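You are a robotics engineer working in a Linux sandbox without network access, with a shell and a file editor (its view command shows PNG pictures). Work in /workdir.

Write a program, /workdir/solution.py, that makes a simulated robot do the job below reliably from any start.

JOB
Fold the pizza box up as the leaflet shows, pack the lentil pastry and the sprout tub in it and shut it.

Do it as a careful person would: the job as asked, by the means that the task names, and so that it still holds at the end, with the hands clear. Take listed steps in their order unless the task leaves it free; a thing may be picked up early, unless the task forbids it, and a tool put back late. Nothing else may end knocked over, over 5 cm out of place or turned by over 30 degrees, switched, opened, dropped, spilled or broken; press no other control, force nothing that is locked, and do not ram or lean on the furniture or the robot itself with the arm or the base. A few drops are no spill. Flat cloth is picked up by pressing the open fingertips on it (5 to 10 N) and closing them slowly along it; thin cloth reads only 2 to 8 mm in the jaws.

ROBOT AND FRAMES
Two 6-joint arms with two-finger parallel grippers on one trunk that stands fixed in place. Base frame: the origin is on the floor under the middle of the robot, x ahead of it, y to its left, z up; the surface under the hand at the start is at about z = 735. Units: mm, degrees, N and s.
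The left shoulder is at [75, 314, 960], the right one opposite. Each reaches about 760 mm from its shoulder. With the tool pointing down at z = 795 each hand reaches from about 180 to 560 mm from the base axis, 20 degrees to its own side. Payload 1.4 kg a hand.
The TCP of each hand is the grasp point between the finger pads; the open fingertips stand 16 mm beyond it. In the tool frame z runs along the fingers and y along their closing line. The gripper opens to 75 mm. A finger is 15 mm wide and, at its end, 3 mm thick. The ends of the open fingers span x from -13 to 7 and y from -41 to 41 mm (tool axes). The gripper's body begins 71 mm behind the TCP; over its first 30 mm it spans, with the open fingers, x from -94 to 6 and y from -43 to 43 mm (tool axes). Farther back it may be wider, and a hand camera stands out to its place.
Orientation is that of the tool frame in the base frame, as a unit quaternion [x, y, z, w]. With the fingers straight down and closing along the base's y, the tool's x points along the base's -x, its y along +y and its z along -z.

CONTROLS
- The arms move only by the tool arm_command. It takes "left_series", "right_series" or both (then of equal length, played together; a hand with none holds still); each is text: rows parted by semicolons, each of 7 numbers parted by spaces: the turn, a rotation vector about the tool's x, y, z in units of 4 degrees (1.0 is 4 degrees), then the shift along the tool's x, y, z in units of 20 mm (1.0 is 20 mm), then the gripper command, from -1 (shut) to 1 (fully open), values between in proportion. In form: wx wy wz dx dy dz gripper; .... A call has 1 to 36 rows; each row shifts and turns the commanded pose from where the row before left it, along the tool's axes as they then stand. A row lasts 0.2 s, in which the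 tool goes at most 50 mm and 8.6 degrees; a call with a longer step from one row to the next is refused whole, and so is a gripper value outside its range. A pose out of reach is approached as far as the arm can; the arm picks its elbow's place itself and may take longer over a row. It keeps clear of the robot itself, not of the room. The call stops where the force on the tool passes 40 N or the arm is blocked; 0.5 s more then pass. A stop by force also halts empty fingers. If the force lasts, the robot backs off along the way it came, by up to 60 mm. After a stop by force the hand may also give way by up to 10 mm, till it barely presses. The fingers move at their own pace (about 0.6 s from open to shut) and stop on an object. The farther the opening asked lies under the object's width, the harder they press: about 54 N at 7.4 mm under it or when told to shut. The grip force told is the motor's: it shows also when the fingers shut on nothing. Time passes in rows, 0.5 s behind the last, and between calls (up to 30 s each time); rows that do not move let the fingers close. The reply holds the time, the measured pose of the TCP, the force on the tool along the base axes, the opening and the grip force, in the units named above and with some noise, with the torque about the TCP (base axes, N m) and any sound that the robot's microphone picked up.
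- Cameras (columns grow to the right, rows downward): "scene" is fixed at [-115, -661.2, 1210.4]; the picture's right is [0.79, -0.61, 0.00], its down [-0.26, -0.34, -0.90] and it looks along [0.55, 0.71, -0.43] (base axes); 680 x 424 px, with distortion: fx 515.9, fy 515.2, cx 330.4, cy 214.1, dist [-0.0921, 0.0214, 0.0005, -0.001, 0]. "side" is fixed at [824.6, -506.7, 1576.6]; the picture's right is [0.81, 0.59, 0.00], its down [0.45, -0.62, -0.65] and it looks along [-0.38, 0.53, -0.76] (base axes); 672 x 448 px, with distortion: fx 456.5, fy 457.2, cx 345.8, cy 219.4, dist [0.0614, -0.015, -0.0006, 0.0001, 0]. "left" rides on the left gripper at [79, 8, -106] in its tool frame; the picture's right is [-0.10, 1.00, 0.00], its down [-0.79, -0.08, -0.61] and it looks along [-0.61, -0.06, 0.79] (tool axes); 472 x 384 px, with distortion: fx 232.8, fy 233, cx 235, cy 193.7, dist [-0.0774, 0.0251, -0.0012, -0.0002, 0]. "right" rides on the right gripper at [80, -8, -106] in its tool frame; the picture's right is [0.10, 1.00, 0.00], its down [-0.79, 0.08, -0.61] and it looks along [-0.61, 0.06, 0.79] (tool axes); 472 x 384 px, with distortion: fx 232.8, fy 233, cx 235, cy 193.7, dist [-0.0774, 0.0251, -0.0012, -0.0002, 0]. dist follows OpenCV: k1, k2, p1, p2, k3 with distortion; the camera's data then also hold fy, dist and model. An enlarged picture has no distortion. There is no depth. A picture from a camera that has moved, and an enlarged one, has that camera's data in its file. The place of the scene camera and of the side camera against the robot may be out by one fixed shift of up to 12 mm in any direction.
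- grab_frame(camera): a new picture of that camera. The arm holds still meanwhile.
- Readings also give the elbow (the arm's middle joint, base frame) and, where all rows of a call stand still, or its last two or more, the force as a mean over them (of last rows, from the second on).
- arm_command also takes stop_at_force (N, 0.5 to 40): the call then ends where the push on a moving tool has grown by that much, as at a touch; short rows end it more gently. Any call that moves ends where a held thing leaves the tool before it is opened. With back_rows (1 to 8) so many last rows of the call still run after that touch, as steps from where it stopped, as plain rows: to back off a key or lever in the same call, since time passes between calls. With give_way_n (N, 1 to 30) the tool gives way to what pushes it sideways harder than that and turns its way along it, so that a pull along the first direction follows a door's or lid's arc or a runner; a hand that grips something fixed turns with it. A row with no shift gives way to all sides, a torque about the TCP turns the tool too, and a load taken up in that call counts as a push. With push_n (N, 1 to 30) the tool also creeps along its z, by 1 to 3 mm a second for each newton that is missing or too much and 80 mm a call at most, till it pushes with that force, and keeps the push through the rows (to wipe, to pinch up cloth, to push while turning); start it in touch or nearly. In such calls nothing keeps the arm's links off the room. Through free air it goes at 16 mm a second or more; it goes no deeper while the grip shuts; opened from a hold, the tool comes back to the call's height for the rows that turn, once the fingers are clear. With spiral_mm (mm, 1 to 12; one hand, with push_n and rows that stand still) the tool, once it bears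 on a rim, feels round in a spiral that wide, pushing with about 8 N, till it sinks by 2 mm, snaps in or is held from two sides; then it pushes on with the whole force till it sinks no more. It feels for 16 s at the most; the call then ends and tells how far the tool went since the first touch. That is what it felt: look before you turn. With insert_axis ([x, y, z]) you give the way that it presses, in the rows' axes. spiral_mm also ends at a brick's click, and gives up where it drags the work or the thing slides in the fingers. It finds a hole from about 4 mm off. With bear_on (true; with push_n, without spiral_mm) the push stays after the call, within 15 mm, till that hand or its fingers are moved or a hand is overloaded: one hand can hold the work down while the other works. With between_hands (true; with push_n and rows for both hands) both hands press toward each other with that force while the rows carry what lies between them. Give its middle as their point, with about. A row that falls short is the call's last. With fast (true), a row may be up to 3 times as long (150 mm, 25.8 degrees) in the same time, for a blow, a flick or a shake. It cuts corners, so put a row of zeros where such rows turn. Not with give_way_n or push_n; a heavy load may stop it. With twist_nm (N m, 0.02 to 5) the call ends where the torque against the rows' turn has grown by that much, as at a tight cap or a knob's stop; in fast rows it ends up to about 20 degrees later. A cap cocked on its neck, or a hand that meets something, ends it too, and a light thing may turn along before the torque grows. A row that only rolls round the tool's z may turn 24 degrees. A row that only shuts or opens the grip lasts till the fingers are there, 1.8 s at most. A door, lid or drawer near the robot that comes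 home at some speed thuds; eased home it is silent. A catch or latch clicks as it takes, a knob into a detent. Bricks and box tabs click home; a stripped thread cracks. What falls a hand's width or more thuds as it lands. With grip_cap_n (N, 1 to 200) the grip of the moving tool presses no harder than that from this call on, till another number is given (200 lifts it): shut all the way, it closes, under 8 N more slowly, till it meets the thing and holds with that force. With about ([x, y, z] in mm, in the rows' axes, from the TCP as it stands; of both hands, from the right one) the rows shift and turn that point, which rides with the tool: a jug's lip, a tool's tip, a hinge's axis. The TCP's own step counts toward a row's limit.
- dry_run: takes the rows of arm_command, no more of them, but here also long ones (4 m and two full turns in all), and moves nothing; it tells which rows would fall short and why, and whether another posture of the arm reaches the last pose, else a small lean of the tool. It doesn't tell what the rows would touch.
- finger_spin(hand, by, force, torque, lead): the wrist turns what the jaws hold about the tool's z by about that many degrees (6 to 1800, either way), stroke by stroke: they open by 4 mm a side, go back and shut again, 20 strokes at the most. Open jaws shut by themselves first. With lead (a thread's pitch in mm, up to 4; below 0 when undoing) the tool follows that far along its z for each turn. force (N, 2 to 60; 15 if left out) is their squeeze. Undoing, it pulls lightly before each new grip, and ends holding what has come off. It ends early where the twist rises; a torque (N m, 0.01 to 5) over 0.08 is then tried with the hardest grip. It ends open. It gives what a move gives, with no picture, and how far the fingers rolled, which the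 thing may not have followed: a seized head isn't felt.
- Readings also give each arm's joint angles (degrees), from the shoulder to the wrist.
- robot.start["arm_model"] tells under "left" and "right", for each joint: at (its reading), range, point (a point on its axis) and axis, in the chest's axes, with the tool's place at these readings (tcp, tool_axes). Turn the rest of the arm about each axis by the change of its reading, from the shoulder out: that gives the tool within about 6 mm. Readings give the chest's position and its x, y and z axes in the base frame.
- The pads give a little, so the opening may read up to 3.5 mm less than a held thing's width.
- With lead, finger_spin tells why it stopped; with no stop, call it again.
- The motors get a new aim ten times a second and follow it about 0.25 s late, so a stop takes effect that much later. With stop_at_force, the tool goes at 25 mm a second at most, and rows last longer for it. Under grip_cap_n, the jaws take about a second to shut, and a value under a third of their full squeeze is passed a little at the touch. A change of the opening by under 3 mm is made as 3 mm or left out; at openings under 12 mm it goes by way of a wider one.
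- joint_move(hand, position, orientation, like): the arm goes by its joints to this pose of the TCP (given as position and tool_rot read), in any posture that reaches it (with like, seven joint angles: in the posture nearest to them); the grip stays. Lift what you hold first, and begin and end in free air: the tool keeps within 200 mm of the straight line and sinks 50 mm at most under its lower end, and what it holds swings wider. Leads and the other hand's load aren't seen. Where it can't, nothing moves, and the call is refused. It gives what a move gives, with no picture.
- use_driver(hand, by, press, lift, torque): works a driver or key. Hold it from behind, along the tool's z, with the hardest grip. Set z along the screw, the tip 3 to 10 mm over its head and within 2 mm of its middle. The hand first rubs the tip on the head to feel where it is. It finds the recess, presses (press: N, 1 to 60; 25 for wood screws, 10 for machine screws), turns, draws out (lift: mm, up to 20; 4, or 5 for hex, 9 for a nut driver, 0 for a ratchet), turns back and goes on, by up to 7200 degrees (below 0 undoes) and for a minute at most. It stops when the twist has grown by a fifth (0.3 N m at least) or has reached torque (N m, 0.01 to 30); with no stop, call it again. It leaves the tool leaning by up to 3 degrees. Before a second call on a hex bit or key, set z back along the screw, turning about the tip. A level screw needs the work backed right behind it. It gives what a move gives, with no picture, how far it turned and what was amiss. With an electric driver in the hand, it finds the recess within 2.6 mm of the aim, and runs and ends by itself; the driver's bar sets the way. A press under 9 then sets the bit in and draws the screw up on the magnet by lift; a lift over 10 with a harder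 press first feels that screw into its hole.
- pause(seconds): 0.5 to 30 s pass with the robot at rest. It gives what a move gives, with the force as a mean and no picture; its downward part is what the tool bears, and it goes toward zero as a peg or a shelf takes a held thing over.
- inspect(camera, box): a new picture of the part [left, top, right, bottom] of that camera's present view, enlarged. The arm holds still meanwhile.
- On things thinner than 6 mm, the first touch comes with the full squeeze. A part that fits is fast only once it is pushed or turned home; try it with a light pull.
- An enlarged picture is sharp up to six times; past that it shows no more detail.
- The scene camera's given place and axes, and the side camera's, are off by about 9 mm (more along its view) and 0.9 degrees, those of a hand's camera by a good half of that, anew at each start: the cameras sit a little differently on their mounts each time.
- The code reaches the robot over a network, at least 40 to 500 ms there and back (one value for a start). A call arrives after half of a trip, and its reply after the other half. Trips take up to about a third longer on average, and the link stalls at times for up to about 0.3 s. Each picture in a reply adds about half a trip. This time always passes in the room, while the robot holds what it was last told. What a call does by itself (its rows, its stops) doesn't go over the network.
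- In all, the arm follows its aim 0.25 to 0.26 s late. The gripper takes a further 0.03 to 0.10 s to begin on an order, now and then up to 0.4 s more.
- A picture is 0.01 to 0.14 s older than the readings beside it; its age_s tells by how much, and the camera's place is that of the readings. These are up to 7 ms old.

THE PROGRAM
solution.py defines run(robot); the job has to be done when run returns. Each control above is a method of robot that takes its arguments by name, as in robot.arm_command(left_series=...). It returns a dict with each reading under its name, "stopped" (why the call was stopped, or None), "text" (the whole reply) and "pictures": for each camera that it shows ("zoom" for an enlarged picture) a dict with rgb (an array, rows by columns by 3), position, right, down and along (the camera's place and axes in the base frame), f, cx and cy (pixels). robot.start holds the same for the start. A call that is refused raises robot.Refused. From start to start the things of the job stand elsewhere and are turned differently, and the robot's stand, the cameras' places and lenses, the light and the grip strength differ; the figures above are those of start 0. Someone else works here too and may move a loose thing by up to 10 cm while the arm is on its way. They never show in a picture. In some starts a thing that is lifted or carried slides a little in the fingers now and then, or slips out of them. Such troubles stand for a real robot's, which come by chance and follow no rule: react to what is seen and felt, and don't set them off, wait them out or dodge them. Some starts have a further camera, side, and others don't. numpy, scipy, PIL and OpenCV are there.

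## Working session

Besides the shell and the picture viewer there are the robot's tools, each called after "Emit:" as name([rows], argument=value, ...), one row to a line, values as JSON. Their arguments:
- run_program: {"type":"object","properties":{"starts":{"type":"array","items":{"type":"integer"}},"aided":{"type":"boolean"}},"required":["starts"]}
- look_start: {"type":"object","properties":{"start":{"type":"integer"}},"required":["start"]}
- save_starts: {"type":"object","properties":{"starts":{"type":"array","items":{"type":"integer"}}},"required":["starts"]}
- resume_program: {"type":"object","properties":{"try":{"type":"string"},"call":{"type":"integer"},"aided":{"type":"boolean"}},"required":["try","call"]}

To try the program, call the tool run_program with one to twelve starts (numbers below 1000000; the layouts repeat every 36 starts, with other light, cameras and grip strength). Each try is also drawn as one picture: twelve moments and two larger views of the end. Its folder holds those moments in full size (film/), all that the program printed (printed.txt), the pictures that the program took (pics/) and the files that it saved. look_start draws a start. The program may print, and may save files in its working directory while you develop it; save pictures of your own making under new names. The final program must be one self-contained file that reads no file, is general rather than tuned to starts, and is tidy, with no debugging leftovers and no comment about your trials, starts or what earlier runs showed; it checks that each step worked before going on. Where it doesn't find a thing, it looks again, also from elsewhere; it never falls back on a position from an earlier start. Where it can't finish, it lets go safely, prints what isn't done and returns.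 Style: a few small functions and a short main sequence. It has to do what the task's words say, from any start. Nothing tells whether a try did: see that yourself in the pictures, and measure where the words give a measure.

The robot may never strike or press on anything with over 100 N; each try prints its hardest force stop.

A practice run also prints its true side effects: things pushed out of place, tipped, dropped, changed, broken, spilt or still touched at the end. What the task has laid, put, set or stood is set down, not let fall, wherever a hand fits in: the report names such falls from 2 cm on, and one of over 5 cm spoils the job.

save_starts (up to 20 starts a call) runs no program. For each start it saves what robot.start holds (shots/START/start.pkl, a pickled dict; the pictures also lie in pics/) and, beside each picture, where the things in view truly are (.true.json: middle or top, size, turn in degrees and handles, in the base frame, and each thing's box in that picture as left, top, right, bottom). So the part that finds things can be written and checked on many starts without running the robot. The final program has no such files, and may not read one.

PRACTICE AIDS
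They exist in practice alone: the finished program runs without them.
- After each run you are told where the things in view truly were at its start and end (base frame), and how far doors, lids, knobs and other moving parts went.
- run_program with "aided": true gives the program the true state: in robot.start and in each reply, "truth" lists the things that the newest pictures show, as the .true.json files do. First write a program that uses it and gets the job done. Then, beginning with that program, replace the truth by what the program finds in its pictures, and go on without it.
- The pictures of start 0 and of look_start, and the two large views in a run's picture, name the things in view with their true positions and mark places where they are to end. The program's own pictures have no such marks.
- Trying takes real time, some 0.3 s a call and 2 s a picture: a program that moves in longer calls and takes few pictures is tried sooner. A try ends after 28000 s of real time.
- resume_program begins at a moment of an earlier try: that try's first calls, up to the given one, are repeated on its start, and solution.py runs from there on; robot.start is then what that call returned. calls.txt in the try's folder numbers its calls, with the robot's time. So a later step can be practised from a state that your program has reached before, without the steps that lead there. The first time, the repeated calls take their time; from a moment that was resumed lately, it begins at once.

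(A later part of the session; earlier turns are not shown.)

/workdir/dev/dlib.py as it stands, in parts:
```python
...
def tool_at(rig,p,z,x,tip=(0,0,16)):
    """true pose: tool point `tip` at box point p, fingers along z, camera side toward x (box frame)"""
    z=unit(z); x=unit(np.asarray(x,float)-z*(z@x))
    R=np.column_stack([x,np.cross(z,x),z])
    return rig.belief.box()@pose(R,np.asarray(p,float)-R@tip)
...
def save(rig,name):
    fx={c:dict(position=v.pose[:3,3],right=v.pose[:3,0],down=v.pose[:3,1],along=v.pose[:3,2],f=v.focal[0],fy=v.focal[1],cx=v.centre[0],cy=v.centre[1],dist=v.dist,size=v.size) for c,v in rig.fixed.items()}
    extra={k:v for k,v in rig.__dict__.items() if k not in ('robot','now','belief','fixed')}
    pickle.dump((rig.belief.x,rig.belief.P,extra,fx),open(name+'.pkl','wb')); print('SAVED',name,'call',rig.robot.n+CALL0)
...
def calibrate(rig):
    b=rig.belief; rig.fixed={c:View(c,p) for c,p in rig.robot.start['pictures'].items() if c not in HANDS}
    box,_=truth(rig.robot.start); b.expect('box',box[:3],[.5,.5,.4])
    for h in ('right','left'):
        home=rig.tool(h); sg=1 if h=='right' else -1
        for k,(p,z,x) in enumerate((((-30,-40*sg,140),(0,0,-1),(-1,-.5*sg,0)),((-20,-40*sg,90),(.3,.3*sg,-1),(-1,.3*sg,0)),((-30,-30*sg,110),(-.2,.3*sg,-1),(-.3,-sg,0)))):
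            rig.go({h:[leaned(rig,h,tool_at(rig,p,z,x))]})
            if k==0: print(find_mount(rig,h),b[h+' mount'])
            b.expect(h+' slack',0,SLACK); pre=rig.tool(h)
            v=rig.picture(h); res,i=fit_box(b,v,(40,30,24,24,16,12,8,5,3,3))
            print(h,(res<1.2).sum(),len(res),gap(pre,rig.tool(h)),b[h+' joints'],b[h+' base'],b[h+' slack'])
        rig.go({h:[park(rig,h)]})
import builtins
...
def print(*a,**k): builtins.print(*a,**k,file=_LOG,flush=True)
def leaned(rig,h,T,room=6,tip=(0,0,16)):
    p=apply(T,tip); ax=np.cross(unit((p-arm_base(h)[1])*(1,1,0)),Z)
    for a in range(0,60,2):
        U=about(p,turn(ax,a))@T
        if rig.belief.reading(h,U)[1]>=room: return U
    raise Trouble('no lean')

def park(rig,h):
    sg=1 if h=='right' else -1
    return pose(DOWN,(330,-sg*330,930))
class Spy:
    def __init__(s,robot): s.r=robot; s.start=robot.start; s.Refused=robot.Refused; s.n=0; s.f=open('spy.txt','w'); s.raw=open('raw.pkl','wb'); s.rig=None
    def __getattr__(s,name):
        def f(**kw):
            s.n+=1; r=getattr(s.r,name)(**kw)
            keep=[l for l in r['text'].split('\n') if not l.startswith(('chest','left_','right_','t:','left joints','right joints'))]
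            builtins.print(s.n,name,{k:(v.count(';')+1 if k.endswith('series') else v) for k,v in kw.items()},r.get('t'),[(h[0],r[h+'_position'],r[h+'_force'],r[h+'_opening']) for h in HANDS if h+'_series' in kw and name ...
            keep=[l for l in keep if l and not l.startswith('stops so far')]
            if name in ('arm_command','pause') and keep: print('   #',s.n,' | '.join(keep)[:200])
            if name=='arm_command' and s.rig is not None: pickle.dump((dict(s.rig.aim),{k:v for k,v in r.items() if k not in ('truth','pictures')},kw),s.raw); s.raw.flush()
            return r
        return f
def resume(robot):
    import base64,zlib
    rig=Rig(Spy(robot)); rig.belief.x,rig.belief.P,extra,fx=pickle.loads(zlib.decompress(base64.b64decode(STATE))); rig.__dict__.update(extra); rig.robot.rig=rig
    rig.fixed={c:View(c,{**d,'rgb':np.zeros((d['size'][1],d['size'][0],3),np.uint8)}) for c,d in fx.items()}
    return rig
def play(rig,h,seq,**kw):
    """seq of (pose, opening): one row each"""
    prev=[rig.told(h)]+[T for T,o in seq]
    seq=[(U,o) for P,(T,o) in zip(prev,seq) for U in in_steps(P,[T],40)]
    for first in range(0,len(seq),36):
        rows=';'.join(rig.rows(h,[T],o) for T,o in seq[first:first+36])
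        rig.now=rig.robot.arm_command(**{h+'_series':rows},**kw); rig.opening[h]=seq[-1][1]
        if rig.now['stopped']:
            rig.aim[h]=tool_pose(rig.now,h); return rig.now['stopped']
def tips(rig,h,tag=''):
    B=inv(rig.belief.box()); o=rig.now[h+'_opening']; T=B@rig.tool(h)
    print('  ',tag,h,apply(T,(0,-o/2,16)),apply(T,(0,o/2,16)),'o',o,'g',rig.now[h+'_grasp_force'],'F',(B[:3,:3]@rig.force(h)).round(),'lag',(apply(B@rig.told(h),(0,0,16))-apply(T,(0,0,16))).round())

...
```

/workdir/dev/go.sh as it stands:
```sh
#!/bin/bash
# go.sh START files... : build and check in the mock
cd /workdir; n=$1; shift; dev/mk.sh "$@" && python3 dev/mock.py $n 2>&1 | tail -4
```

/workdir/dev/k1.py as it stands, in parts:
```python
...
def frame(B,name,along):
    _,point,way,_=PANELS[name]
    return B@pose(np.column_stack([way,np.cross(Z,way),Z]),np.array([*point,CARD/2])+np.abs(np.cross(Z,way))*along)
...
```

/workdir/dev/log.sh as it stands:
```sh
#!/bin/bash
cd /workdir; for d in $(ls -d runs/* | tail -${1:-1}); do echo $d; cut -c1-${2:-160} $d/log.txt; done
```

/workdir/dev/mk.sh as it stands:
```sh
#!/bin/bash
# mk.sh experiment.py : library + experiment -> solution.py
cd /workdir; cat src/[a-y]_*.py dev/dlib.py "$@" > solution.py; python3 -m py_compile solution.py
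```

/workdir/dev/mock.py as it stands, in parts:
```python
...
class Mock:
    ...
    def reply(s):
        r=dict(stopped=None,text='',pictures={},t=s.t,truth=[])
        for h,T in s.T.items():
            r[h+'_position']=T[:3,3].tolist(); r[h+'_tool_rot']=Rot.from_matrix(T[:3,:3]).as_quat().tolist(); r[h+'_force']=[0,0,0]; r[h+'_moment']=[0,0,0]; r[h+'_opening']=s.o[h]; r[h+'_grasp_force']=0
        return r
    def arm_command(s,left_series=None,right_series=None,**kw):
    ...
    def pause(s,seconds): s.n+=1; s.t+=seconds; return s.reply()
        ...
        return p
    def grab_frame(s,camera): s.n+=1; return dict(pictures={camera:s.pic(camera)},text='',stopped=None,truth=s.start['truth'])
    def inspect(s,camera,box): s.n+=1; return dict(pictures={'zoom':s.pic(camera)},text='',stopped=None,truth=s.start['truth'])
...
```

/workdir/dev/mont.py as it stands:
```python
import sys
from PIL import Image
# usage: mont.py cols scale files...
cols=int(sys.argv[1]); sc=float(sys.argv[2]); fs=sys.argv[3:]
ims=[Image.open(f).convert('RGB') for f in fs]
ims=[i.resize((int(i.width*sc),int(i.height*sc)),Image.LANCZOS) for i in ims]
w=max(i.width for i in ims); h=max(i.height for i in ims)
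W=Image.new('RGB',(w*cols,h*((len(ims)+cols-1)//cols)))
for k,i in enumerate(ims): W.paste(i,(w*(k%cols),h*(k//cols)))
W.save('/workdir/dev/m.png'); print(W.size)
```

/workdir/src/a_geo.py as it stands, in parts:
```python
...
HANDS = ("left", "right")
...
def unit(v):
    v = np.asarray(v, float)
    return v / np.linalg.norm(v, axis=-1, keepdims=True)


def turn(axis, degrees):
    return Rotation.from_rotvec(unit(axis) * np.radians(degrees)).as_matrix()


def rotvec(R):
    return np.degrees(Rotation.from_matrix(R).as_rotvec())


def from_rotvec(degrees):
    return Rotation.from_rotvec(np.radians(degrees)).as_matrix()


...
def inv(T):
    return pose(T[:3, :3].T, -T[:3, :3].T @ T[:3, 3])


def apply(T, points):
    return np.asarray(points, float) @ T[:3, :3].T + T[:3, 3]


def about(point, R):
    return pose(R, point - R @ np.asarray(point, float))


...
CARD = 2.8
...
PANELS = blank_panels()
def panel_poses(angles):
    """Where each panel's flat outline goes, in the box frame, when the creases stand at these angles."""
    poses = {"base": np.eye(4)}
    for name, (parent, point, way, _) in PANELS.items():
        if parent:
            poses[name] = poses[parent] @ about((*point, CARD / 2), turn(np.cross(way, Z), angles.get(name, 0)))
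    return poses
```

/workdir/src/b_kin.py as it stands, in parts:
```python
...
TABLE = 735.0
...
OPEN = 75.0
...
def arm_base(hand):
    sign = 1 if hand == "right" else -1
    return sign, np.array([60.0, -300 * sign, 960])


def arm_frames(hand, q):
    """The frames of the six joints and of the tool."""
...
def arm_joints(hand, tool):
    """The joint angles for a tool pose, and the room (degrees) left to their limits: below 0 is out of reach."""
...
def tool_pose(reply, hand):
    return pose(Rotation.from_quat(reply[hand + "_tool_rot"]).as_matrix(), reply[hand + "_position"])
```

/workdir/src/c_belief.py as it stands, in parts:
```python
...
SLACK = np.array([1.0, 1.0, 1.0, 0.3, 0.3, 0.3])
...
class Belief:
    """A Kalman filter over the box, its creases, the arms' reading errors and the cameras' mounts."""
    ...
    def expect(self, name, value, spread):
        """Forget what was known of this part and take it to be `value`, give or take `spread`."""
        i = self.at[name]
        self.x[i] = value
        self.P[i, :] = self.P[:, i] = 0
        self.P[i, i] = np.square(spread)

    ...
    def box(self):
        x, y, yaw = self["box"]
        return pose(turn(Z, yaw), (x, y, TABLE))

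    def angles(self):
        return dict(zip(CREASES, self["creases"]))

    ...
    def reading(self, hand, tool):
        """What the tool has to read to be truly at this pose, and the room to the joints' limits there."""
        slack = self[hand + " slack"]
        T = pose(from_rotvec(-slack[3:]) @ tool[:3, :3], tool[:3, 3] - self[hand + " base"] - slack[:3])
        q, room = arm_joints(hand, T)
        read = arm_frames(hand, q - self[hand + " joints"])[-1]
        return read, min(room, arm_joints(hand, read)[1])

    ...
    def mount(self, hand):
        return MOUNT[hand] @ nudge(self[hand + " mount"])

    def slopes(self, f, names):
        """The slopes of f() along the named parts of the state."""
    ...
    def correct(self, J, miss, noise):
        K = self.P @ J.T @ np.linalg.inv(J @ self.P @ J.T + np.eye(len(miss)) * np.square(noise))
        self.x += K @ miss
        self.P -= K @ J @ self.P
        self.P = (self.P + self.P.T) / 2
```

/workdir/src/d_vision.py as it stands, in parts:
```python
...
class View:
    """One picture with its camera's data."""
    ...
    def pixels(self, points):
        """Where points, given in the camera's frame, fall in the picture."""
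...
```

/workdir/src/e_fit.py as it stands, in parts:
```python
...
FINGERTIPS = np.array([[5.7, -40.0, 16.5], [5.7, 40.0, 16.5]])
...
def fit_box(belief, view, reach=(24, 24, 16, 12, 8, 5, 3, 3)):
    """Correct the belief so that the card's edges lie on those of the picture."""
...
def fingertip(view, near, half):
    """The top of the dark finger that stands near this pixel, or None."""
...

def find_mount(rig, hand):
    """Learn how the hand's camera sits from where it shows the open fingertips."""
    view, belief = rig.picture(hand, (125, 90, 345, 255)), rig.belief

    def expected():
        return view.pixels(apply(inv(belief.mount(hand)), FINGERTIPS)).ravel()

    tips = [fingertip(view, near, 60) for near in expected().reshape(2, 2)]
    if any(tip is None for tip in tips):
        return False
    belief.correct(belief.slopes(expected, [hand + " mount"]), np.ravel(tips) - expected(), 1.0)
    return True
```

```bash
cd /workdir; cat > src/f_rig.py <<'E'


# ---------------------------------------------------------------- moving

TIP = np.array([0, 0, 16.0])
HAND_CORNERS = np.array([(0, -41, 16), (0, 41, 16), (-94, 43, -71), (-94, -43, -71), (6, 43, -71), (6, -43, -71),
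                         (100, 0, -106), (-44, 0, -166), (-94, 0, -130)])
TRUNK_X, TRUNK_Z = 165, 915
CLEAR = TABLE + 110


class Trouble(Exception):
    """The job can't go on."""


def between(A, B, share):
    w = rotvec(B[:3, :3] @ A[:3, :3].T)
    return pose(from_rotvec(w * share) @ A[:3, :3], A[:3, 3] + (B[:3, 3] - A[:3, 3]) * share)


def gap(A, B):
    """How far apart two poses are: mm, degrees."""
    return np.linalg.norm(B[:3, 3] - A[:3, 3]), np.linalg.norm(rotvec(A[:3, :3].T @ B[:3, :3]))


def shifted(T, by):
    return pose(p=by) @ T


def in_steps(start, path, step):
    """The poses of a path, no more than `step` mm and 7 degrees apart."""
    steps = []
    for A, B in zip([start] + path, path):
        mm, degrees = gap(A, B)
        count = max(1, int(np.ceil(max(mm / step, degrees / 7))))
        steps += [between(A, B, (i + 1) / count) for i in range(count)]
    return steps


class Rig:
    """The robot, with its newest readings and the poses that its hands were last told."""

    def __init__(self, robot):
        self.robot, self.now, self.belief = robot, robot.start, Belief()
        self.aim = {hand: tool_pose(self.now, hand) for hand in HANDS}
        self.opening = {hand: min(OPEN, self.now[hand + "_opening"]) for hand in HANDS}

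    def tool(self, hand):
        """The hand's true pose in the base frame."""
        return self.belief.tool(hand, tool_pose(self.now, hand))

    def told(self, hand):
        return self.belief.tool(hand, self.aim[hand])

    def force(self, hand):
        return np.array(self.now[hand + "_force"])

    def width(self, hand):
        return self.now[hand + "_opening"]

    def room(self, hand, poses):
        """How freely the arm reaches all of these poses: below 0 it doesn't."""
        corners = np.concatenate([apply(T, HAND_CORNERS) for T in poses])
        trunk = np.maximum(corners[:, 0] - TRUNK_X, corners[:, 2] - TRUNK_Z).min()
        return min(trunk, *(arm_joints(hand, T)[1] for T in poses))

    def row(self, hand, T, opening):
        """The row that leads to this true pose; the hand's aim goes along."""
        read = self.belief.reading(hand, T)[0]
        D, self.aim[hand], self.opening[hand] = inv(self.aim[hand]) @ read, read, np.clip(opening, 0, OPEN)
        numbers = *rotvec(D[:3, :3]) / 4, *D[:3, 3] / 20, 2 * self.opening[hand] / OPEN - 1
        return " ".join(f"{v:.5f}" for v in numbers)

    def play(self, tracks, step=30, **options):
        """Lead one or both hands through lists of (true pose, opening). Returns why they were stopped, or None."""
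        steps = {}
        for hand, track in tracks.items():
            before = [self.told(hand)] + [T for T, _ in track]
            steps[hand] = [(U, opening) for A, (B, opening) in zip(before, track) for U in in_steps(A, [B], step)]
        count = max(map(len, steps.values()))
        for first in range(0, count, 36):
            series = {hand + "_series": ";".join(self.row(hand, *track[min(i, len(track) - 1)])
                                                 for i in range(first, min(first + 36, count)))
                      for hand, track in steps.items()}
            self.now = self.robot.arm_command(**series, **options)
            if self.now["stopped"]:
                self.aim.update({hand: tool_pose(self.now, hand) for hand in tracks})
                break
        return self.now["stopped"]

    def move(self, hand, path, opening=None, **options):
        opening = self.opening[hand] if opening is None else opening
        return self.play({hand: [(T, opening) for T in path]}, **options)

    def go(self, hand, path, opening=None, step=30):
        """Move through free air and make sure that the hand arrives."""
        for _ in range(4):
            stopped = self.move(hand, path, opening, step=step)
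            mm, degrees = gap(self.tool(hand), path[-1])
            if mm < 2.2 and degrees < 1.2:
                return
            path, self.aim[hand] = path[-1:], tool_pose(self.now, hand)
        if stopped or mm > 5:
            raise Trouble(f"the {hand} hand did not get where it has to go")

    def raised(self, hand, T, height):
        """This pose, lifted till both fingertips are at the height, and drawn in as far as the arm needs."""
        T = shifted(T, Z * max(0, height - apply(T, HAND_CORNERS[:2])[:, 2].min()))
        tip = apply(T, TIP)
        axis = np.cross(unit((tip - arm_base(hand)[1]) * (1, 1, 0)), Z)
        leaning = [about(tip, turn(axis, degrees)) @ T for degrees in sorted(range(-30, 61, 3), key=abs)]
        return next((U for U in leaning if self.room(hand, [U]) > 4), T)

    def travel(self, hand, path, opening=None, height=CLEAR):
        """Rise, swing over by the joints to above the path's first pose, and go down along the path."""
        self.move(hand, [self.raised(hand, self.told(hand), height)])
        above = self.raised(hand, path[0], height)
        a, b = (arm_joints(hand, T)[0] for T in (self.told(hand), above))
        count = int(np.abs(b - a).max() / 6) + 1
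        swing = [arm_frames(hand, a + (b - a) * i / count)[-1] for i in range(1, count + 1)]
        swing = [shifted(T, Z * max(0, height - 10 - apply(T, HAND_CORNERS)[:, 2].min())) for T in swing]
        self.go(hand, swing + [above] + path, opening, step=40)

    def park(self, hand):
        self.travel(hand, [pose(np.diag([-1.0, 1, -1]), (330, -350 * arm_base(hand)[0], 930))])

    def picture(self, camera, box=None):
        if box is None:
            return View(camera, self.robot.grab_frame(camera=camera)["pictures"][camera])
        return View(camera, self.robot.inspect(camera=camera, box=[int(v) for v in box])["pictures"]["zoom"])
E
cat > src/h_fold.py <<'E'


# ---------------------------------------------------------------- working a crease

def panel_length(name):
    _, point, way, outline = PANELS[name]
    return ((np.array(outline) - point) @ way[:2]).max()


class Stance:
    """A hand astride a crease. Places are (out, up) from the crease; at angle 90 the fingers point straight down."""

    def __init__(self, belief, name, hand, side, along, lean):
        self.belief, self.name, self.hand, self.side, self.along, self.lean = belief, name, hand, side, along, lean
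        self.locate()

    def locate(self):
        parent, point, way, _ = PANELS[self.name]
        line = np.cross(Z, way)
        crease = pose(np.column_stack([way, line, Z]), np.array([*point, CARD / 2]) + np.abs(line) * self.along)
        self.frame = self.belief.box() @ panel_poses(self.belief.angles())[parent] @ crease

    def pose(self, angle, out, up, finger=0.0):
        """The pose that has the tip of a finger (its offset from the middle, outward) at this place."""
        R = turn(Y, 90 - angle) @ turn(X, -self.lean) @ np.column_stack([self.side * Y, self.side * X, -Z])
        return self.frame @ pose(R, (out, 0, up) - R @ (TIP + Y * self.side * finger))

    def holding(self, angle, radius):
        """The pose that holds the panel by its faces, the tips this far from the crease."""
        return self.pose(angle, radius * np.cos(np.radians(angle)), radius * np.sin(np.radians(angle)))

    def read(self, T, finger=0.0):
        """The angle of a pose and the place of its fingertip."""
        T = inv(self.frame) @ T
        out, _, up = apply(T, TIP + Y * self.side * finger)
        return 90 - np.degrees(np.arctan2(-T[2, 1] * self.side, T[0, 1] * self.side)), out, up


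def best_stance(rig, name, alongs, leans, poses, hands=HANDS):
    """The stance in which the arm has most room for the poses that it has to take."""
    def merit(stance):
        room = rig.room(stance.hand, poses(stance))
        return min(room, 8) + room / 20 - abs(stance.lean) / 10 - abs(stance.along - np.mean(alongs)) / 50

    return max((Stance(rig.belief, name, hand, side, along, lean)
                for hand in hands for side in (1, -1) for along in alongs for lean in leans), key=merit)
E
python3 - <<'E'
import re
s=open('/workdir/dev/dlib.py').read()
s=s.replace("rig.go({h:[leaned(rig,h,tool_at(rig,p,z,x))]})","rig.go(h,[leaned(rig,h,tool_at(rig,p,z,x))])").replace("rig.go({h:[park(rig,h)]})","rig.park(h)")
a=s.index("def play(rig,h,seq"); b=s.index("def tips(")
s=s[:a]+s[b:]
a=s.index("def park(rig,h)"); b=s.index("class Spy")
s=s[:a]+s[b:]
s=s.replace("rig=Rig(Spy(robot)); rig.belief.x,","rig=Rig(Spy(robot)); rig.belief.x,")
s+='''
def begin(robot):
    rig=Rig(Spy(robot)); rig.robot.rig=rig; calibrate(rig); return rig
def note(rig,st,tag,finger=0):
    h=st.hand; a=st.read(rig.tool(h),finger); b=st.read(rig.told(h),finger)
    print('   %s e %.1f at %.1f %.1f | told %+.0f %+.0f %+.0f'%(tag,*a,*(np.array(b)-a)),'o',rig.width(h),'g',rig.now[h+'_grasp_force'],'F',(st.frame[:3,:3].T@rig.force(h)).round(),rig.now['stopped'] or '')
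def peek(rig,st,tag,upd=False,cams=('scene',)):
    p=apply(inv(rig.belief.box())@st.frame,(0,0,20))
    return (sync if upd else show)(rig,tag,p,200 if upd else 110,cams)
def desc(st): return f'{st.name} {st.hand} side {st.side} along {st.along} lean {st.lean}'
'''
open('/workdir/dev/dlib.py','w').write(s)
E
cat > dev/p1.py <<'E'
def pry(rig,name,alongs,tilt,cap,press=27,length=None,step=5,hands=HANDS):
    L=length or panel_length(name); th=sum(rig.belief[n][0] for n in ([name,'top'] if name=='inner' else [name]))
    reach=L*np.cos(np.radians(th))+CARD/2*np.sin(np.radians(th)); a=67-reach
    st=best_stance(rig,name,alongs,[0],lambda s:[s.pose(e,-a,up,-34) for e,up in ((88,20),(88,-10),(90+tilt,-12))],hands)
    h=st.hand; print('pry',desc(st),'from %.0f'%th)
    T=lambda e,up,o: st.pose(e,-a,CARD/2+up,-o/2)
    rig.travel(h,[T(88.3,30,75),T(88.3,9,75)],75)
    up=-press/2.3; rig.move(h,[T(88.3,up,75)],step=6); up+=(rig.force(h)[2]-press)/2.5
    rig.move(h,[T(88.3,up,72)]+[T(88.3,up,67)]*4,0,grip_cap_n=7.5); note(rig,st,'closed',-rig.width(h)/2)
    e=88.3; rig.move(h,[T(e,up,rig.width(h))],0,grip_cap_n=cap); o0=rig.width(h)
    for goal in np.linspace(90,90+tilt,int(np.ceil(tilt/step))+1)[1:]:
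        up+=(rig.force(h)[2]-press)/4-.2*step
        behind=e-st.read(rig.tool(h))[0]; e=goal+np.clip(behind,0,6)
        rig.move(h,[T(e,up,rig.width(h)-.8)],0); note(rig,st,'tilt',-rig.width(h)/2)
        if rig.width(h)<35 or rig.now['stopped']: break
    peek(rig,st,'  top')
    o=rig.width(h)
    rig.play({h:[(T(e,up,o),o+8),(T(e,up/2,o+14),o+14),(T(e,3,o+14),o+14),(T(e,20,o+14),o+14)]},grip_cap_n=200)
    peek(rig,st,'  rest',True)
def swing(rig,name,alongs,top,length=None,hands=HANDS,hold=0):
    L=length or panel_length(name); th=sum(rig.belief[n][0] for n in ([name,'top'] if name=='inner' else [name]))
    e0=min(th+38,90)
    st=best_stance(rig,name,alongs,range(-30,31,10),lambda s:[s.holding(e,r) for e,r in ((e0,60),(e0,20),(90,25),(top,25))],hands)
    h=st.hand; print('swing',desc(st),'from %.0f'%th,'room',[round(rig.room(h,[st.holding(e,25)])) for e in (e0,90,top)])
    s,c=np.sin(np.radians(e0)),np.cos(np.radians(e0)); edge=L*np.array([np.cos(np.radians(th)),np.sin(np.radians(th))])
    depth=min(24,(edge[1]-1.5)/s); along=np.array([c,s]); out=np.array([s,-c])
    o=2*(depth*np.tan(np.radians(e0-th))+9)
    tipB=edge-depth*along
    rig.travel(h,[st.pose(e0,*(tipB+7*out+k*along+(0,7*c)),o/2) for k in (40,0)],o); note(rig,st,'astride',o/2)
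    track=[(st.pose(e0,*tipB,o/2-3),o-6)]
    for t in np.linspace(th,e0,7):
        edge=L*np.array([np.cos(np.radians(t)),np.sin(np.radians(t))]); w=depth*np.sin(np.radians(e0-t))+2
        track.append((st.pose(e0,*(edge-depth*along),w/2),w-2))
    track+=[(track[-1][0],0)]*2
    rig.play({h:track}); note(rig,st,'gripped'); peek(rig,st,'  gripped',True)
    if not 1<rig.width(h)<5: rig.move(h,[st.holding(e0,80)],40); return None
    st.locate(); r=np.hypot(*st.read(rig.tool(h))[1:])
    rig.move(h,[st.holding(e,r-1.5) for e in np.linspace(e0,top,14)]); note(rig,st,'top r %.0f'%r); peek(rig,st,'  top')
    if hold: rig.robot.pause(seconds=hold)
    back=.62*(top-12)
    rig.move(h,[st.holding(e,r) for e in np.linspace(top,back,10)]); st.r=r; st.e=back
    return st
def let_go(rig,st):
    rig.play({st.hand:[(rig.told(st.hand),25)]*2+[(st.holding(st.e,70),25)]}); peek(rig,st,'  rest',True)
def slide_box(rig,st,place):
    D=pose(turn(Z,place[2]),(*place[:2],TABLE))@inv(rig.belief.box()); T=rig.told(st.hand)
    rig.go(st.hand,[shifted(T,(0,0,2)),shifted(D@T,(0,0,2)),D@T],step=15); rig.belief.expect('box',place,[3,3,2]); peek(rig,st,'  slid',True); st.locate()
def lift(rig,name,alongs,goal=19,**kw):
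    for k in range(5):
        th=sum(rig.belief[n][0] for n in ([name,'top'] if name=='inner' else [name]))
        if th>=goal or (globals().get('MOCK') and k==2): rig.belief.expect(name,max(th,goal) if name!='inner' else rig.belief[name][0],.1); return
        pry(rig,name,alongs,*((20,14) if th<4 else (27,10)),**kw)
E
cat > dev/e15.py <<'E'
def run(robot):
    rig=begin(robot); save(rig,'cal')
    lift(rig,'near',(-60,-30,0,30,60)); save(rig,'near1')
    st=swing(rig,'near',(-50,-25,0,25,50),135)
    slide_box(rig,st,(385,-110,-10)); let_go(rig,st); rig.park(st.hand); save(rig,'near')
    lift(rig,'far',(-60,-30,0,30,60)); save(rig,'far1')
    st=swing(rig,'far',(-50,-25,0,25,50),140); let_go(rig,st); save(rig,'far')
E
python3 - <<'E'
s=open('/workdir/dev/mock.py').read()
s=s.replace("r[h+'_opening']=s.o[h];","r[h+'_opening']=max(s.o[h],2.2);").replace("truth=s.start['truth'])","truth=[])")
open('/workdir/dev/mock.py','w').write(s)
E
time dev/go.sh 32 dev/p1.py dev/e15.py; grep -E "^(pry|swing)" /tmp/mock/log.txt
```

```text
mock ok 77 calls 122 s
pry near right side 1 along 0 lean 0 from 0
pry near right side 1 along 0 lean 0 from 0
swing near right side 1 along 0 lean 30 from 19 room [30, 54, 16]
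pry far right side -1 along 0 lean 0 from 0
pry far right side -1 along 0 lean 0 from 0
swing far right side 1 along 0 lean -30 from 19 room [9, 9, 12]
real	0m1.617s
user	0m1.648s
sys	0m0.086s
```

Emit:
run_program(starts=[32], aided=true)

```text
start 32: the program crashed; ended at 68 s after 52 calls; force stops 1, the hardest at 40 N; side effects: none; picture: runs/031_start32/film.png
truly, at the start (base frame, mm): pizza box middle [417.0, -25.0, 736.0], turned 175.0 degrees; lentil pastry middle [325.0, 228.0, 749.0], turned -87.0 degrees; pizza box inside top [417.0, -26.0, 738.0], turned 175.0 degrees; sprout tub middle [452.0, 219.0, 752.0], turned -93.0 degrees; pizza box right back ear middle [297.0, -129.0, 736.0], turned to 0.0 degrees (shut 90.0, open 0.0); pizza box right side middle [307.0, -14.0, 736.0], turned to 0.0 degrees (shut 90.0, open 0.0); pizza box back wall middle [407.0, -140.0, 736.0], turned to -0.0 degrees (shut 90.0, open 0.0); pizza box right lid wing middle [296.0, -244.0, 736.0], turned to 0.0 degrees (shut 90.0, open 0.0); pizza box right front ear middle [318.0, 102.0, 736.0], turned to -0.0 degrees (shut 90.0, open 0.0); pizza box inner wall middle [433.0, 145.0, 736.0], turned to 0.0 degrees (shut 90.0, open 0.0); pizza box lid middle [396.0, -250.0, 736.0], turned to 0.0 degrees (shut 90.0, open 0.0); pizza box front wall middle [428.0, 91.0, 736.0], turned to -0.0 degrees (shut 90.0, open 0.0); pizza box wall top middle [431.0, 118.0, 736.0], turned to -0.0 degrees (shut 90.0, open 0.0); pizza box left back ear middle [517.0, -150.0, 736.0], turned to 0.0 degrees (shut 90.0, open 0.0); pizza box left side middle [528.0, -35.0, 736.0], turned to 0.0 degrees (shut 90.0, open 0.0); pizza box left lid wing middle [496.0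, -263.0, 736.0], turned to 0.0 degrees (shut 90.0, open 0.0)
truly, at the end (base frame, mm): pizza box middle [425.0, -27.0, 737.0], turned 174.0 degrees; lentil pastry middle [325.0, 228.0, 749.0], turned -87.0 degrees; pizza box inside top [425.0, -29.0, 738.0], turned 174.0 degrees; sprout tub middle [452.0, 219.0, 752.0], turned -93.0 degrees; pizza box right side middle [317.0, -16.0, 746.0], turned to 23.2 degrees (shut 90.0, open 0.0); pizza box right back ear middle [305.0, -130.0, 746.0], turned to 0.1 degrees (shut 90.0, open 0.0); pizza box right front ear middle [330.0, 101.0, 746.0], turned to 0.0 degrees (shut 90.0, open 0.0); pizza box back wall middle [413.0, -142.0, 737.0], turned to -0.0 degrees (shut 90.0, open 0.0); pizza box front wall middle [437.0, 88.0, 737.0], turned to 0.0 degrees (shut 90.0, open 0.0); pizza box wall top middle [440.0, 115.0, 737.0], turned to -0.0 degrees (shut 90.0, open 0.0); pizza box right lid wing middle [301.0, -245.0, 737.0], turned to 0.0 degrees (shut 90.0, open 0.0); pizza box inner wall middle [443.0, 142.0, 737.0], turned to -0.0 degrees (shut 90.0, open 0.0); pizza box left side middle [535.0, -39.0, 737.0], turned to 0.1 degrees (shut 90.0, open 0.0); pizza box lid middle [401.0, -252.0, 736.0], turned to 0.0 degrees (shut 90.0, open 0.0); pizza box left back ear middle [523.0, -154.0, 737.0], turned to 0.0 degrees (shut 90.0, open 0.0); pizza box left front ear middle [548.0, 78.0, 737.0], turned to 0.0 degrees (shut 90.0, open 0.0)
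truly, parts that move: pizza box right back ear turns from 90 (shut) to 0 (open) degrees: 0 at the start, 0 to 0.1 on the way, 0.1 at the end; pizza box right side turns from 90 (shut) to 0 (open) degrees: 0 at the start, 0 to 51.1 on the way, 23.2 at the end; pizza box back wall turns from 90 (shut) to 0 (open) degrees: -0 at the start, -0 to 0.1 on the way, -0 at the end; pizza box right lid wing turns from 90 (shut) to 0 (open) degrees: 0 at the start, 0 to 0 on the way, 0 at the end; pizza box right front ear turns from 90 (shut) to 0 (open) degrees: -0 at the start, -0 to -0 on the way, 0 at the end; pizza box inner wall turns from 90 (shut) to 0 (open) degrees: 0 at the start, 0 to 0 on the way, -0 at the end; pizza box lid turns from 90 (shut) to 0 (open) degrees: 0 at the start, -0.1 to 0 on the way, 0 at the end; pizza box front wall turns from 90 (shut) to 0 (open) degrees: -0 at the start, -0 to -0 on the way, 0 at the end
Traceback (most recent call last):
  File "solution.py", line 756, in run
    slide_box(rig,st,(385,-110,-10)); let_go(rig,st); rig.park(st.hand); save(rig,'near')
    ~~~~~~~~~^^^^^^^^^^^^^^^^^^^^^^^
  File "solution.py", line 745, in slide_box
    D=pose(turn(Z,place[2]),(*place[:2],TABLE))@inv(rig.belief.box()); T=rig.told(st.hand)
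                                                                                  ^^^^^^^
AttributeError: 'NoneType' object has no attribute 'hand'
```

```bash
cd /workdir; dev/log.sh 1 130
```

```text
runs/031_start32
True [-1.4  2.9 -0.9 -0.1 -0.   0. ]
right 223 252 (np.float64(4.304371381363274), np.float64(3.666623452457268)) [-0.  -0.3 -0.1 -1.8  0.7  2.7] [-7.6 -0.7 -2.3] [-0.
right 167 180 (np.float64(2.687105875524199), np.float64(0.8418939586240411)) [-0.2 -0.3  0.3 -2.4  1.3  2.6] [-11.7   2.2  -1. ] 
right 177 178 (np.float64(0.639821908428479), np.float64(0.2588838969821277)) [-0.2 -0.3  0.2 -2.2  1.3  2.8] [-11.1   2.2  -0.9] 
True [  4.1   9.6 -17.5   0.   -0.8   7.3]
left 41 85 (np.float64(4.23852294822066), np.float64(1.519243772529454)) [-0.   0.3  0.3  0.1  0.3  1.3] [ 0.1 -1.2 -0.8] [ 0. -0.
left 23 53 (np.float64(0.3686808226243598), np.float64(0.16421041246857623)) [-0.1  0.4  0.1  0.1  0.3  1.3] [-0.5 -0.9 -0.8] [ 0.
left 23 59 (np.float64(0.7656005056753227), np.float64(0.10716501457013014)) [0.  0.4 0.1 0.1 0.4 1.5] [-0.6 -0.5 -0.6] [-0.1  0. 
SAVED cal call 21
pry near right side 1 along 0 lean 0 from -0
   closed e 88.0 at -16.3 -0.5 | told +0 -1 -12 o 63.4 g 8.4 F [ 3. -5. 22.] 
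   tilt e 95.5 at -16.0 -0.5 | told -0 -3 -14 o 62.6 g 12.9 F [ 6. -3. 24.] 
   tilt e 100.3 at -15.3 -0.5 | told -0 -4 -16 o 61.9 g 10.6 F [ 5. -3. 24.] 
   tilt e 105.9 at -13.5 -1.2 | told -1 -5 -16 o 60.8 g 13.4 F [ 1. -4. 24.] 
   tilt e 111.4 at -13.1 -1.1 | told -1 -6 -18 o 60.1 g 8.3 F [ 0. -2. 26.] 
  top box [417.0, -25.0, -5.0, 736.0, 0] {'near': 30}
  rest box [417.0, -25.0, -5.0, 736.0, 0] {'near': 9}
pry near right side 1 along 0 lean 0 from 9
   closed e 88.3 at -16.9 -0.7 | told +0 -2 -12 o 65.9 g 4.9 F [ 4. -4. 24.] 
   tilt e 94.8 at -16.5 -1.1 | told -0 -3 -13 o 64.4 g 7.9 F [ 6. -3. 24.] 
   tilt e 99.7 at -15.5 -1.4 | told -1 -4 -14 o 63.7 g 11.3 F [ 4. -2. 27.] 
   tilt e 104.0 at -15.1 -1.4 | told -0 -4 -15 o 63.0 g 6.3 F [ 3. -2. 25.] 
   tilt e 109.0 at -14.8 -1.4 | told -1 -4 -17 o 61.9 g 7.5 F [ 2. -3. 26.] 
   tilt e 113.7 at -14.6 -1.1 | told -1 -4 -18 o 60.5 g 6.9 F [ 1. -2. 24.] 
   tilt e 118.4 at -14.3 -0.9 | told -1 -5 -20 o 59.0 g 5.5 F [-2. -2. 26.] 
  top box [415.0, -25.0, -5.0, 736.0, 0] {'near': 51}
  rest box [415.0, -25.0, -5.0, 736.0, 0] {'near': 22}
SAVED near1 call 47
swing near right side 1 along 0 lean 30 from 22 room [32, 54, 17]
   astride e 60.0 at 42.0 1.9 | told -0 -1 -0 o 47.2 g 0.0 F [10. 11. 24.] 
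   # 50 stopped in row 2 (right hand): the force on the tool passed its limit at 40 N (the readings are from after the stop); the 
   gripped e 59.7 at 21.2 13.2 | told +0 +0 +0 o 41.8 g 0.0 F [0. 1. 0.] stopped in row 2 (right hand): the force on the tool pass
  gripped box [425.0, -27.0, -6.0, 737.0, 0] {'near': 23}
```

```bash
cd /workdir; ls runs/031*/pics | head -30; python3 dev/mont.py 2 0.7 $(ls runs/031*/pics/*zoom*.png | head -2)
```

```text
000_left.json
000_left.png
000_right.json
000_right.png
000_scene.json
000_scene.png
000_side.json
000_side.png
002_zoom.json
002_zoom.png
003_right.json
003_right.png
005_right.json
005_right.png
009_right.json
009_right.png
015_zoom.json
015_zoom.png
016_left.json
016_left.png
019_left.json
019_left.png
021_left.json
021_left.png
037_zoom.json
037_zoom.png
039_zoom.json
039_zoom.png
054_zoom.json
054_zoom.png
(660, 268)
```

View /workdir/dev/m.png

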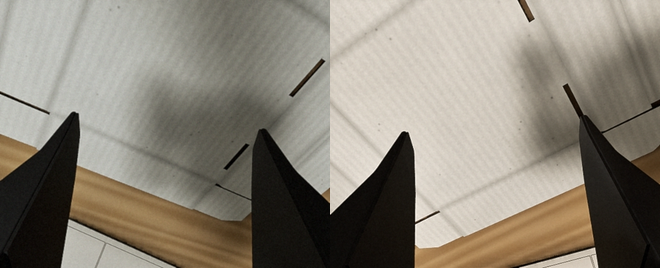

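```bash
cd /workdir; python3 - <<'E'
s=open('src/e_fit.py').read()
a=s.index("def find_mount")
s=s[:a]+'''def find_mount(belief, hand, views):
    """Learn how the hand's camera sits from where these pictures show the open fingertips."""
    def expected():
        return views[0].pixels(apply(inv(belief.mount(hand)), FINGERTIPS)).ravel()

    found = [[fingertip(view, near, 60) for view in views] for near in expected().reshape(2, 2)]
    found = [[tip for tip in tips if tip is not None] for tips in found]
    if not all(found):
        return False
    tips = [sorted(tips, key=lambda tip: tip[1])[len(tips) // 2] for tips in found]
    belief.correct(belief.slopes(expected, [hand + " mount"]), np.ravel(tips) - expected(), 1.0)
    return True
'''
open('src/e_fit.py','w').write(s)
s=open('dev/dlib.py').read()
a=s.index("        home=rig.tool(h)"); b=s.index("        rig.park(h)")
s=s[:a]+'''        sg=1 if h=='right' else -1; V=[];Zs=[]
        for k,(p,z,x) in enumerate((((-30,-40*sg,140),(0,0,-1),(-1,-.5*sg,0)),((-20,-40*sg,90),(.3,.3*sg,-1),(-1,.3*sg,0)),((-30,-30*sg,110),(-.2,.3*sg,-1),(-.3,-sg,0)))):
            rig.go(h,[leaned(rig,h,tool_at(rig,p,z,x))]); Zs.append(rig.picture(h,(125, 90, 345, 255))); V.append(rig.picture(h))
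        ok=find_mount(b,h,Zs); out=[]
        for v in V:
            b.expect(h+' slack',0,SLACK); res,i=fit_box(b,v,(40,30,24,24,16,12,8,5,3,3)); out.append('%d/%d'%((res<1.2).sum(),len(res)))
        print(h,ok,b[h+' mount'],out,b[h+' joints'],b[h+' base'])
'''+s[b:]
open('dev/dlib.py','w').write(s)
s=open('src/f_rig.py').read()
s=s.replace('''def in_steps(''','''def tip_height(T, opening):
    """How far the lowest corner of the fingertips is above the table."""
    return apply(T, [(x, y * (opening / 2 + 3), TIP[2]) for x in (-6, 6) for y in (-1, 1)])[:, 2].min() - TABLE


def in_steps(''')
s=s.replace("height - apply(T, HAND_CORNERS[:2])[:, 2].min())","height - tip_height(T, OPEN))").replace("CLEAR = TABLE + 110","CLEAR = 110").replace("height - 10 - apply(T, HAND_CORNERS)","TABLE + height - 10 - apply(T, HAND_CORNERS)")
open('src/f_rig.py','w').write(s)
s=open('dev/p1.py').read()
a=s.index("    depth=min(24"); b=s.index("    track+=[(track[-1][0],0)]*2")
s=s[:a]+'''    along=np.array([c,s]); out=np.array([s,-c])
    depth=28
    while tip_height(st.pose(e0,*(edge-depth*along+6*out)),0)<2.5: depth-=.5
    o=min(75,2*(depth*np.tan(np.radians(e0-th))+9))
    tipB=edge-depth*along
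    rig.travel(h,[st.pose(e0,*(tipB+6*out+k*along),o/2) for k in (40,0)],o); note(rig,st,'astride depth %.0f'%depth,o/2)
    track=[]
    for t in np.linspace(th,e0,7 if e0-th>15 else 2):
        edge=L*np.array([np.cos(np.radians(t)),np.sin(np.radians(t))]); w=depth*np.sin(np.radians(e0-t))+2
        track.append((st.pose(e0,*(edge-depth*along),w/2),w-2))
'''+s[b:]
s=s.replace("e0=min(th+38,90)","e0=max(th,min(th+38,75))").replace("(20,14) if th<4 else (27,10)","(21,14) if th<4 else (30,10)")
s=s.replace("def let_go(rig,st):\n","def let_go(rig,st):\n    if globals().get('MOCK'): rig.belief.expect(st.name,st.e,.1)\n")
open('dev/p1.py','w').write(s)
E
cat > dev/e15.py <<'E'
def run(robot):
    rig=begin(robot); save(rig,'cal')
    lift(rig,'near',(-60,-30,0,30,60)); save(rig,'near1')
    let_go(rig,swing(rig,'near',(-50,-25,0,25,50),100))
    st=swing(rig,'near',(-50,-25,0,25,50),138,hold=10)
    slide_box(rig,st,(385,-110,-10)); let_go(rig,st); rig.park(st.hand); save(rig,'near')
    lift(rig,'far',(-60,-30,0,30,60)); save(rig,'far1')
    let_go(rig,swing(rig,'far',(-50,-25,0,25,50),100))
    let_go(rig,swing(rig,'far',(-50,-25,0,25,50),142,hold=10)); save(rig,'far')
E
dev/go.sh 32 dev/p1.py dev/e15.py; grep -E "^(pry|swing|   astr)" /tmp/mock/log.txt | cut -c1-80
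```

```text
mock ok 101 calls 173 s
pry near right side 1 along 0 lean 0 from 0
pry near right side 1 along 0 lean 0 from 0
swing near right side 1 along 0 lean 0 from 19 room [57, 42, 31]
   astride depth 12 e 57.0 at 44.3 2.8 | told -0 -0 +0 o 35.969625 g 0 F [0. 0. 
swing near right side 1 along 0 lean 30 from 55 room [42, 54, 10]
   astride depth 28 e 75.0 at 26.5 10.7 | told -0 -0 +0 o 38.870625000000004 g 0
pry far right side -1 along 0 lean 0 from 0
pry far right side -1 along 0 lean 0 from 0
swing far right side 1 along 0 lean -30 from 19 room [9, 9, 8]
   astride depth 8 e 57.0 at 46.0 5.3 | told -0 +0 +0 o 31.281750000000002 g 0 F
swing far right side -1 along -25 lean -10 from 55 room [19, 46, 36]
   astride depth 28 e 75.0 at 26.5 10.7 | told -0 +0 +0 o 38.870625000000004 g 0
```

Emit:
run_program(starts=[32], aided=true)

```text
start 32: the program crashed; ended at 186 s after 133 calls; force stops 1, the hardest at 40 N; side effects: none; picture: runs/032_start32/film.png
truly, at the start (base frame, mm): pizza box middle [417.0, -25.0, 736.0], turned 175.0 degrees; lentil pastry middle [325.0, 228.0, 749.0], turned -87.0 degrees; pizza box inside top [417.0, -26.0, 738.0], turned 175.0 degrees; sprout tub middle [452.0, 219.0, 752.0], turned -93.0 degrees; pizza box right back ear middle [297.0, -129.0, 736.0], turned to 0.0 degrees (shut 90.0, open 0.0); pizza box right side middle [307.0, -14.0, 736.0], turned to 0.0 degrees (shut 90.0, open 0.0); pizza box back wall middle [407.0, -140.0, 736.0], turned to -0.0 degrees (shut 90.0, open 0.0); pizza box right lid wing middle [296.0, -244.0, 736.0], turned to 0.0 degrees (shut 90.0, open 0.0); pizza box right front ear middle [318.0, 102.0, 736.0], turned to -0.0 degrees (shut 90.0, open 0.0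); pizza box inner wall middle [433.0, 145.0, 736.0], turned to 0.0 degrees (shut 90.0, open 0.0); pizza box lid middle [396.0, -250.0, 736.0], turned to 0.0 degrees (shut 90.0, open 0.0); pizza box front wall middle [428.0, 91.0, 736.0], turned to -0.0 degrees (shut 90.0, open 0.0); pizza box wall top middle [431.0, 118.0, 736.0], turned to -0.0 degrees (shut 90.0, open 0.0); pizza box left back ear middle [517.0, -150.0, 736.0], turned to 0.0 degrees (shut 90.0, open 0.0); pizza box left side middle [528.0, -35.0, 736.0], turned to 0.0 degrees (shut 90.0, open 0.0); pizza box left lid wing middle [496.0, -263.0, 736.0], turned to 0.0 degrees (shut 90.0, open 0.0)
truly, at the end (base frame, mm): pizza box middle [379.0, -111.0, 737.0], turned 171.0 degrees; lentil pastry middle [325.0, 228.0, 749.0], turned -87.0 degrees; pizza box inside top [379.0, -113.0, 738.0], turned 171.0 degrees; sprout tub middle [452.0, 219.0, 752.0], turned -93.0 degrees; pizza box left side middle [487.0, -128.0, 745.0], turned to 19.5 degrees (shut 90.0, open 0.0); pizza box left back ear middle [468.0, -242.0, 745.0], turned to 0.2 degrees (shut 90.0, open 0.0); pizza box left front ear middle [505.0, -13.0, 745.0], turned to 0.6 degrees (shut 90.0, open 0.0); pizza box back wall middle [361.0, -225.0, 737.0], turned to -0.0 degrees (shut 90.0, open 0.0); pizza box front wall middle [398.0, 3.0, 737.0], turned to 0.3 degrees (shut 90.0, open 0.0); pizza box wall top middle [402.0, 30.0, 737.0], turned to -0.0 degrees (shut 90.0, open 0.0); pizza box right side middle [288.0, -96.0, 760.0], turned to 77.4 degrees (shut 90.0, open 0.0); pizza box inner wall middle [406.0, 57.0, 737.0], turned to -0.0 degrees (shut 90.0, open 0.0); pizza box left lid wing middle [442.0, -354.0, 737.0], turned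 to 0.5 degrees (shut 90.0, open 0.0); pizza box right back ear middle [270.0, -210.0, 760.0], turned to -1.1 degrees (shut 90.0, open 0.0); pizza box leaflet middle [738.0, -46.0, 868.0], turned -104.0 degrees; pizza box right front ear middle [307.0, 20.0, 760.0], turned to -1.1 degrees (shut 90.0, open 0.0)
truly, parts that move: pizza box right back ear turns from 90 (shut) to 0 (open) degrees: 0 at the start, -3 to 0.1 on the way, -1.1 at the end; pizza box right side turns from 90 (shut) to 0 (open) degrees: 0 at the start, 0 to 136.6 on the way, 77.4 at the end; pizza box back wall turns from 90 (shut) to 0 (open) degrees: -0 at the start, -1 to 0.2 on the way, -0 at the end; pizza box right lid wing turns from 90 (shut) to 0 (open) degrees: 0 at the start, 0 to 0.1 on the way, 0.1 at the end; pizza box right front ear turns from 90 (shut) to 0 (open) degrees: -0 at the start, -2.9 to -0 on the way, -1.1 at the end; pizza box inner wall turns from 90 (shut) to 0 (open) degrees: 0 at the start, 0 to 0 on the way, -0 at the end; pizza box lid turns from 90 (shut) to 0 (open) degrees: 0 at the start, -0.3 to 0.2 on the way, 0 at the end; pizza box front wall turns from 90 (shut) to 0 (open) degrees: -0 at the start, -0 to 0.7 on the way, 0.3 at the end
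Traceback (most recent call last):
  File "solution.py", line 767, in run
    let_go(rig,swing(rig,'far',(-50,-25,0,25,50),100))
               ~~~~~^^^^^^^^^^^^^^^^^^^^^^^^^^^^^^^^^
  File "solution.py", line 735, in swing
    rig.travel(h,[st.pose(e0,*(tipB+6*out+k*along),o/2) for k in (40,0)],o); note(rig,st,'astride depth %.0f'%depth,o/2)
    ~~~~~~~~~~^^^^^^^^^^^^^^^^^^^^^^^^^^^^^^^^^^^^^^^^^^^^^^^^^^^^^^^^^^^^^
  File "solution.py", line 536, in travel
    self.go(hand, swing + [above] + path, opening, step=40)
    ~~~~~~~^^^^^^^^^^^^^^^^^^^^^^^^^^^^^^^^^^^^^^^^^^^^^^^^
  File "solution.py", line 518, in go
    raise Trouble(f"the {hand} hand did not get where it has to go")
<run_path>.Trouble: the right hand did not get where it has to go
```

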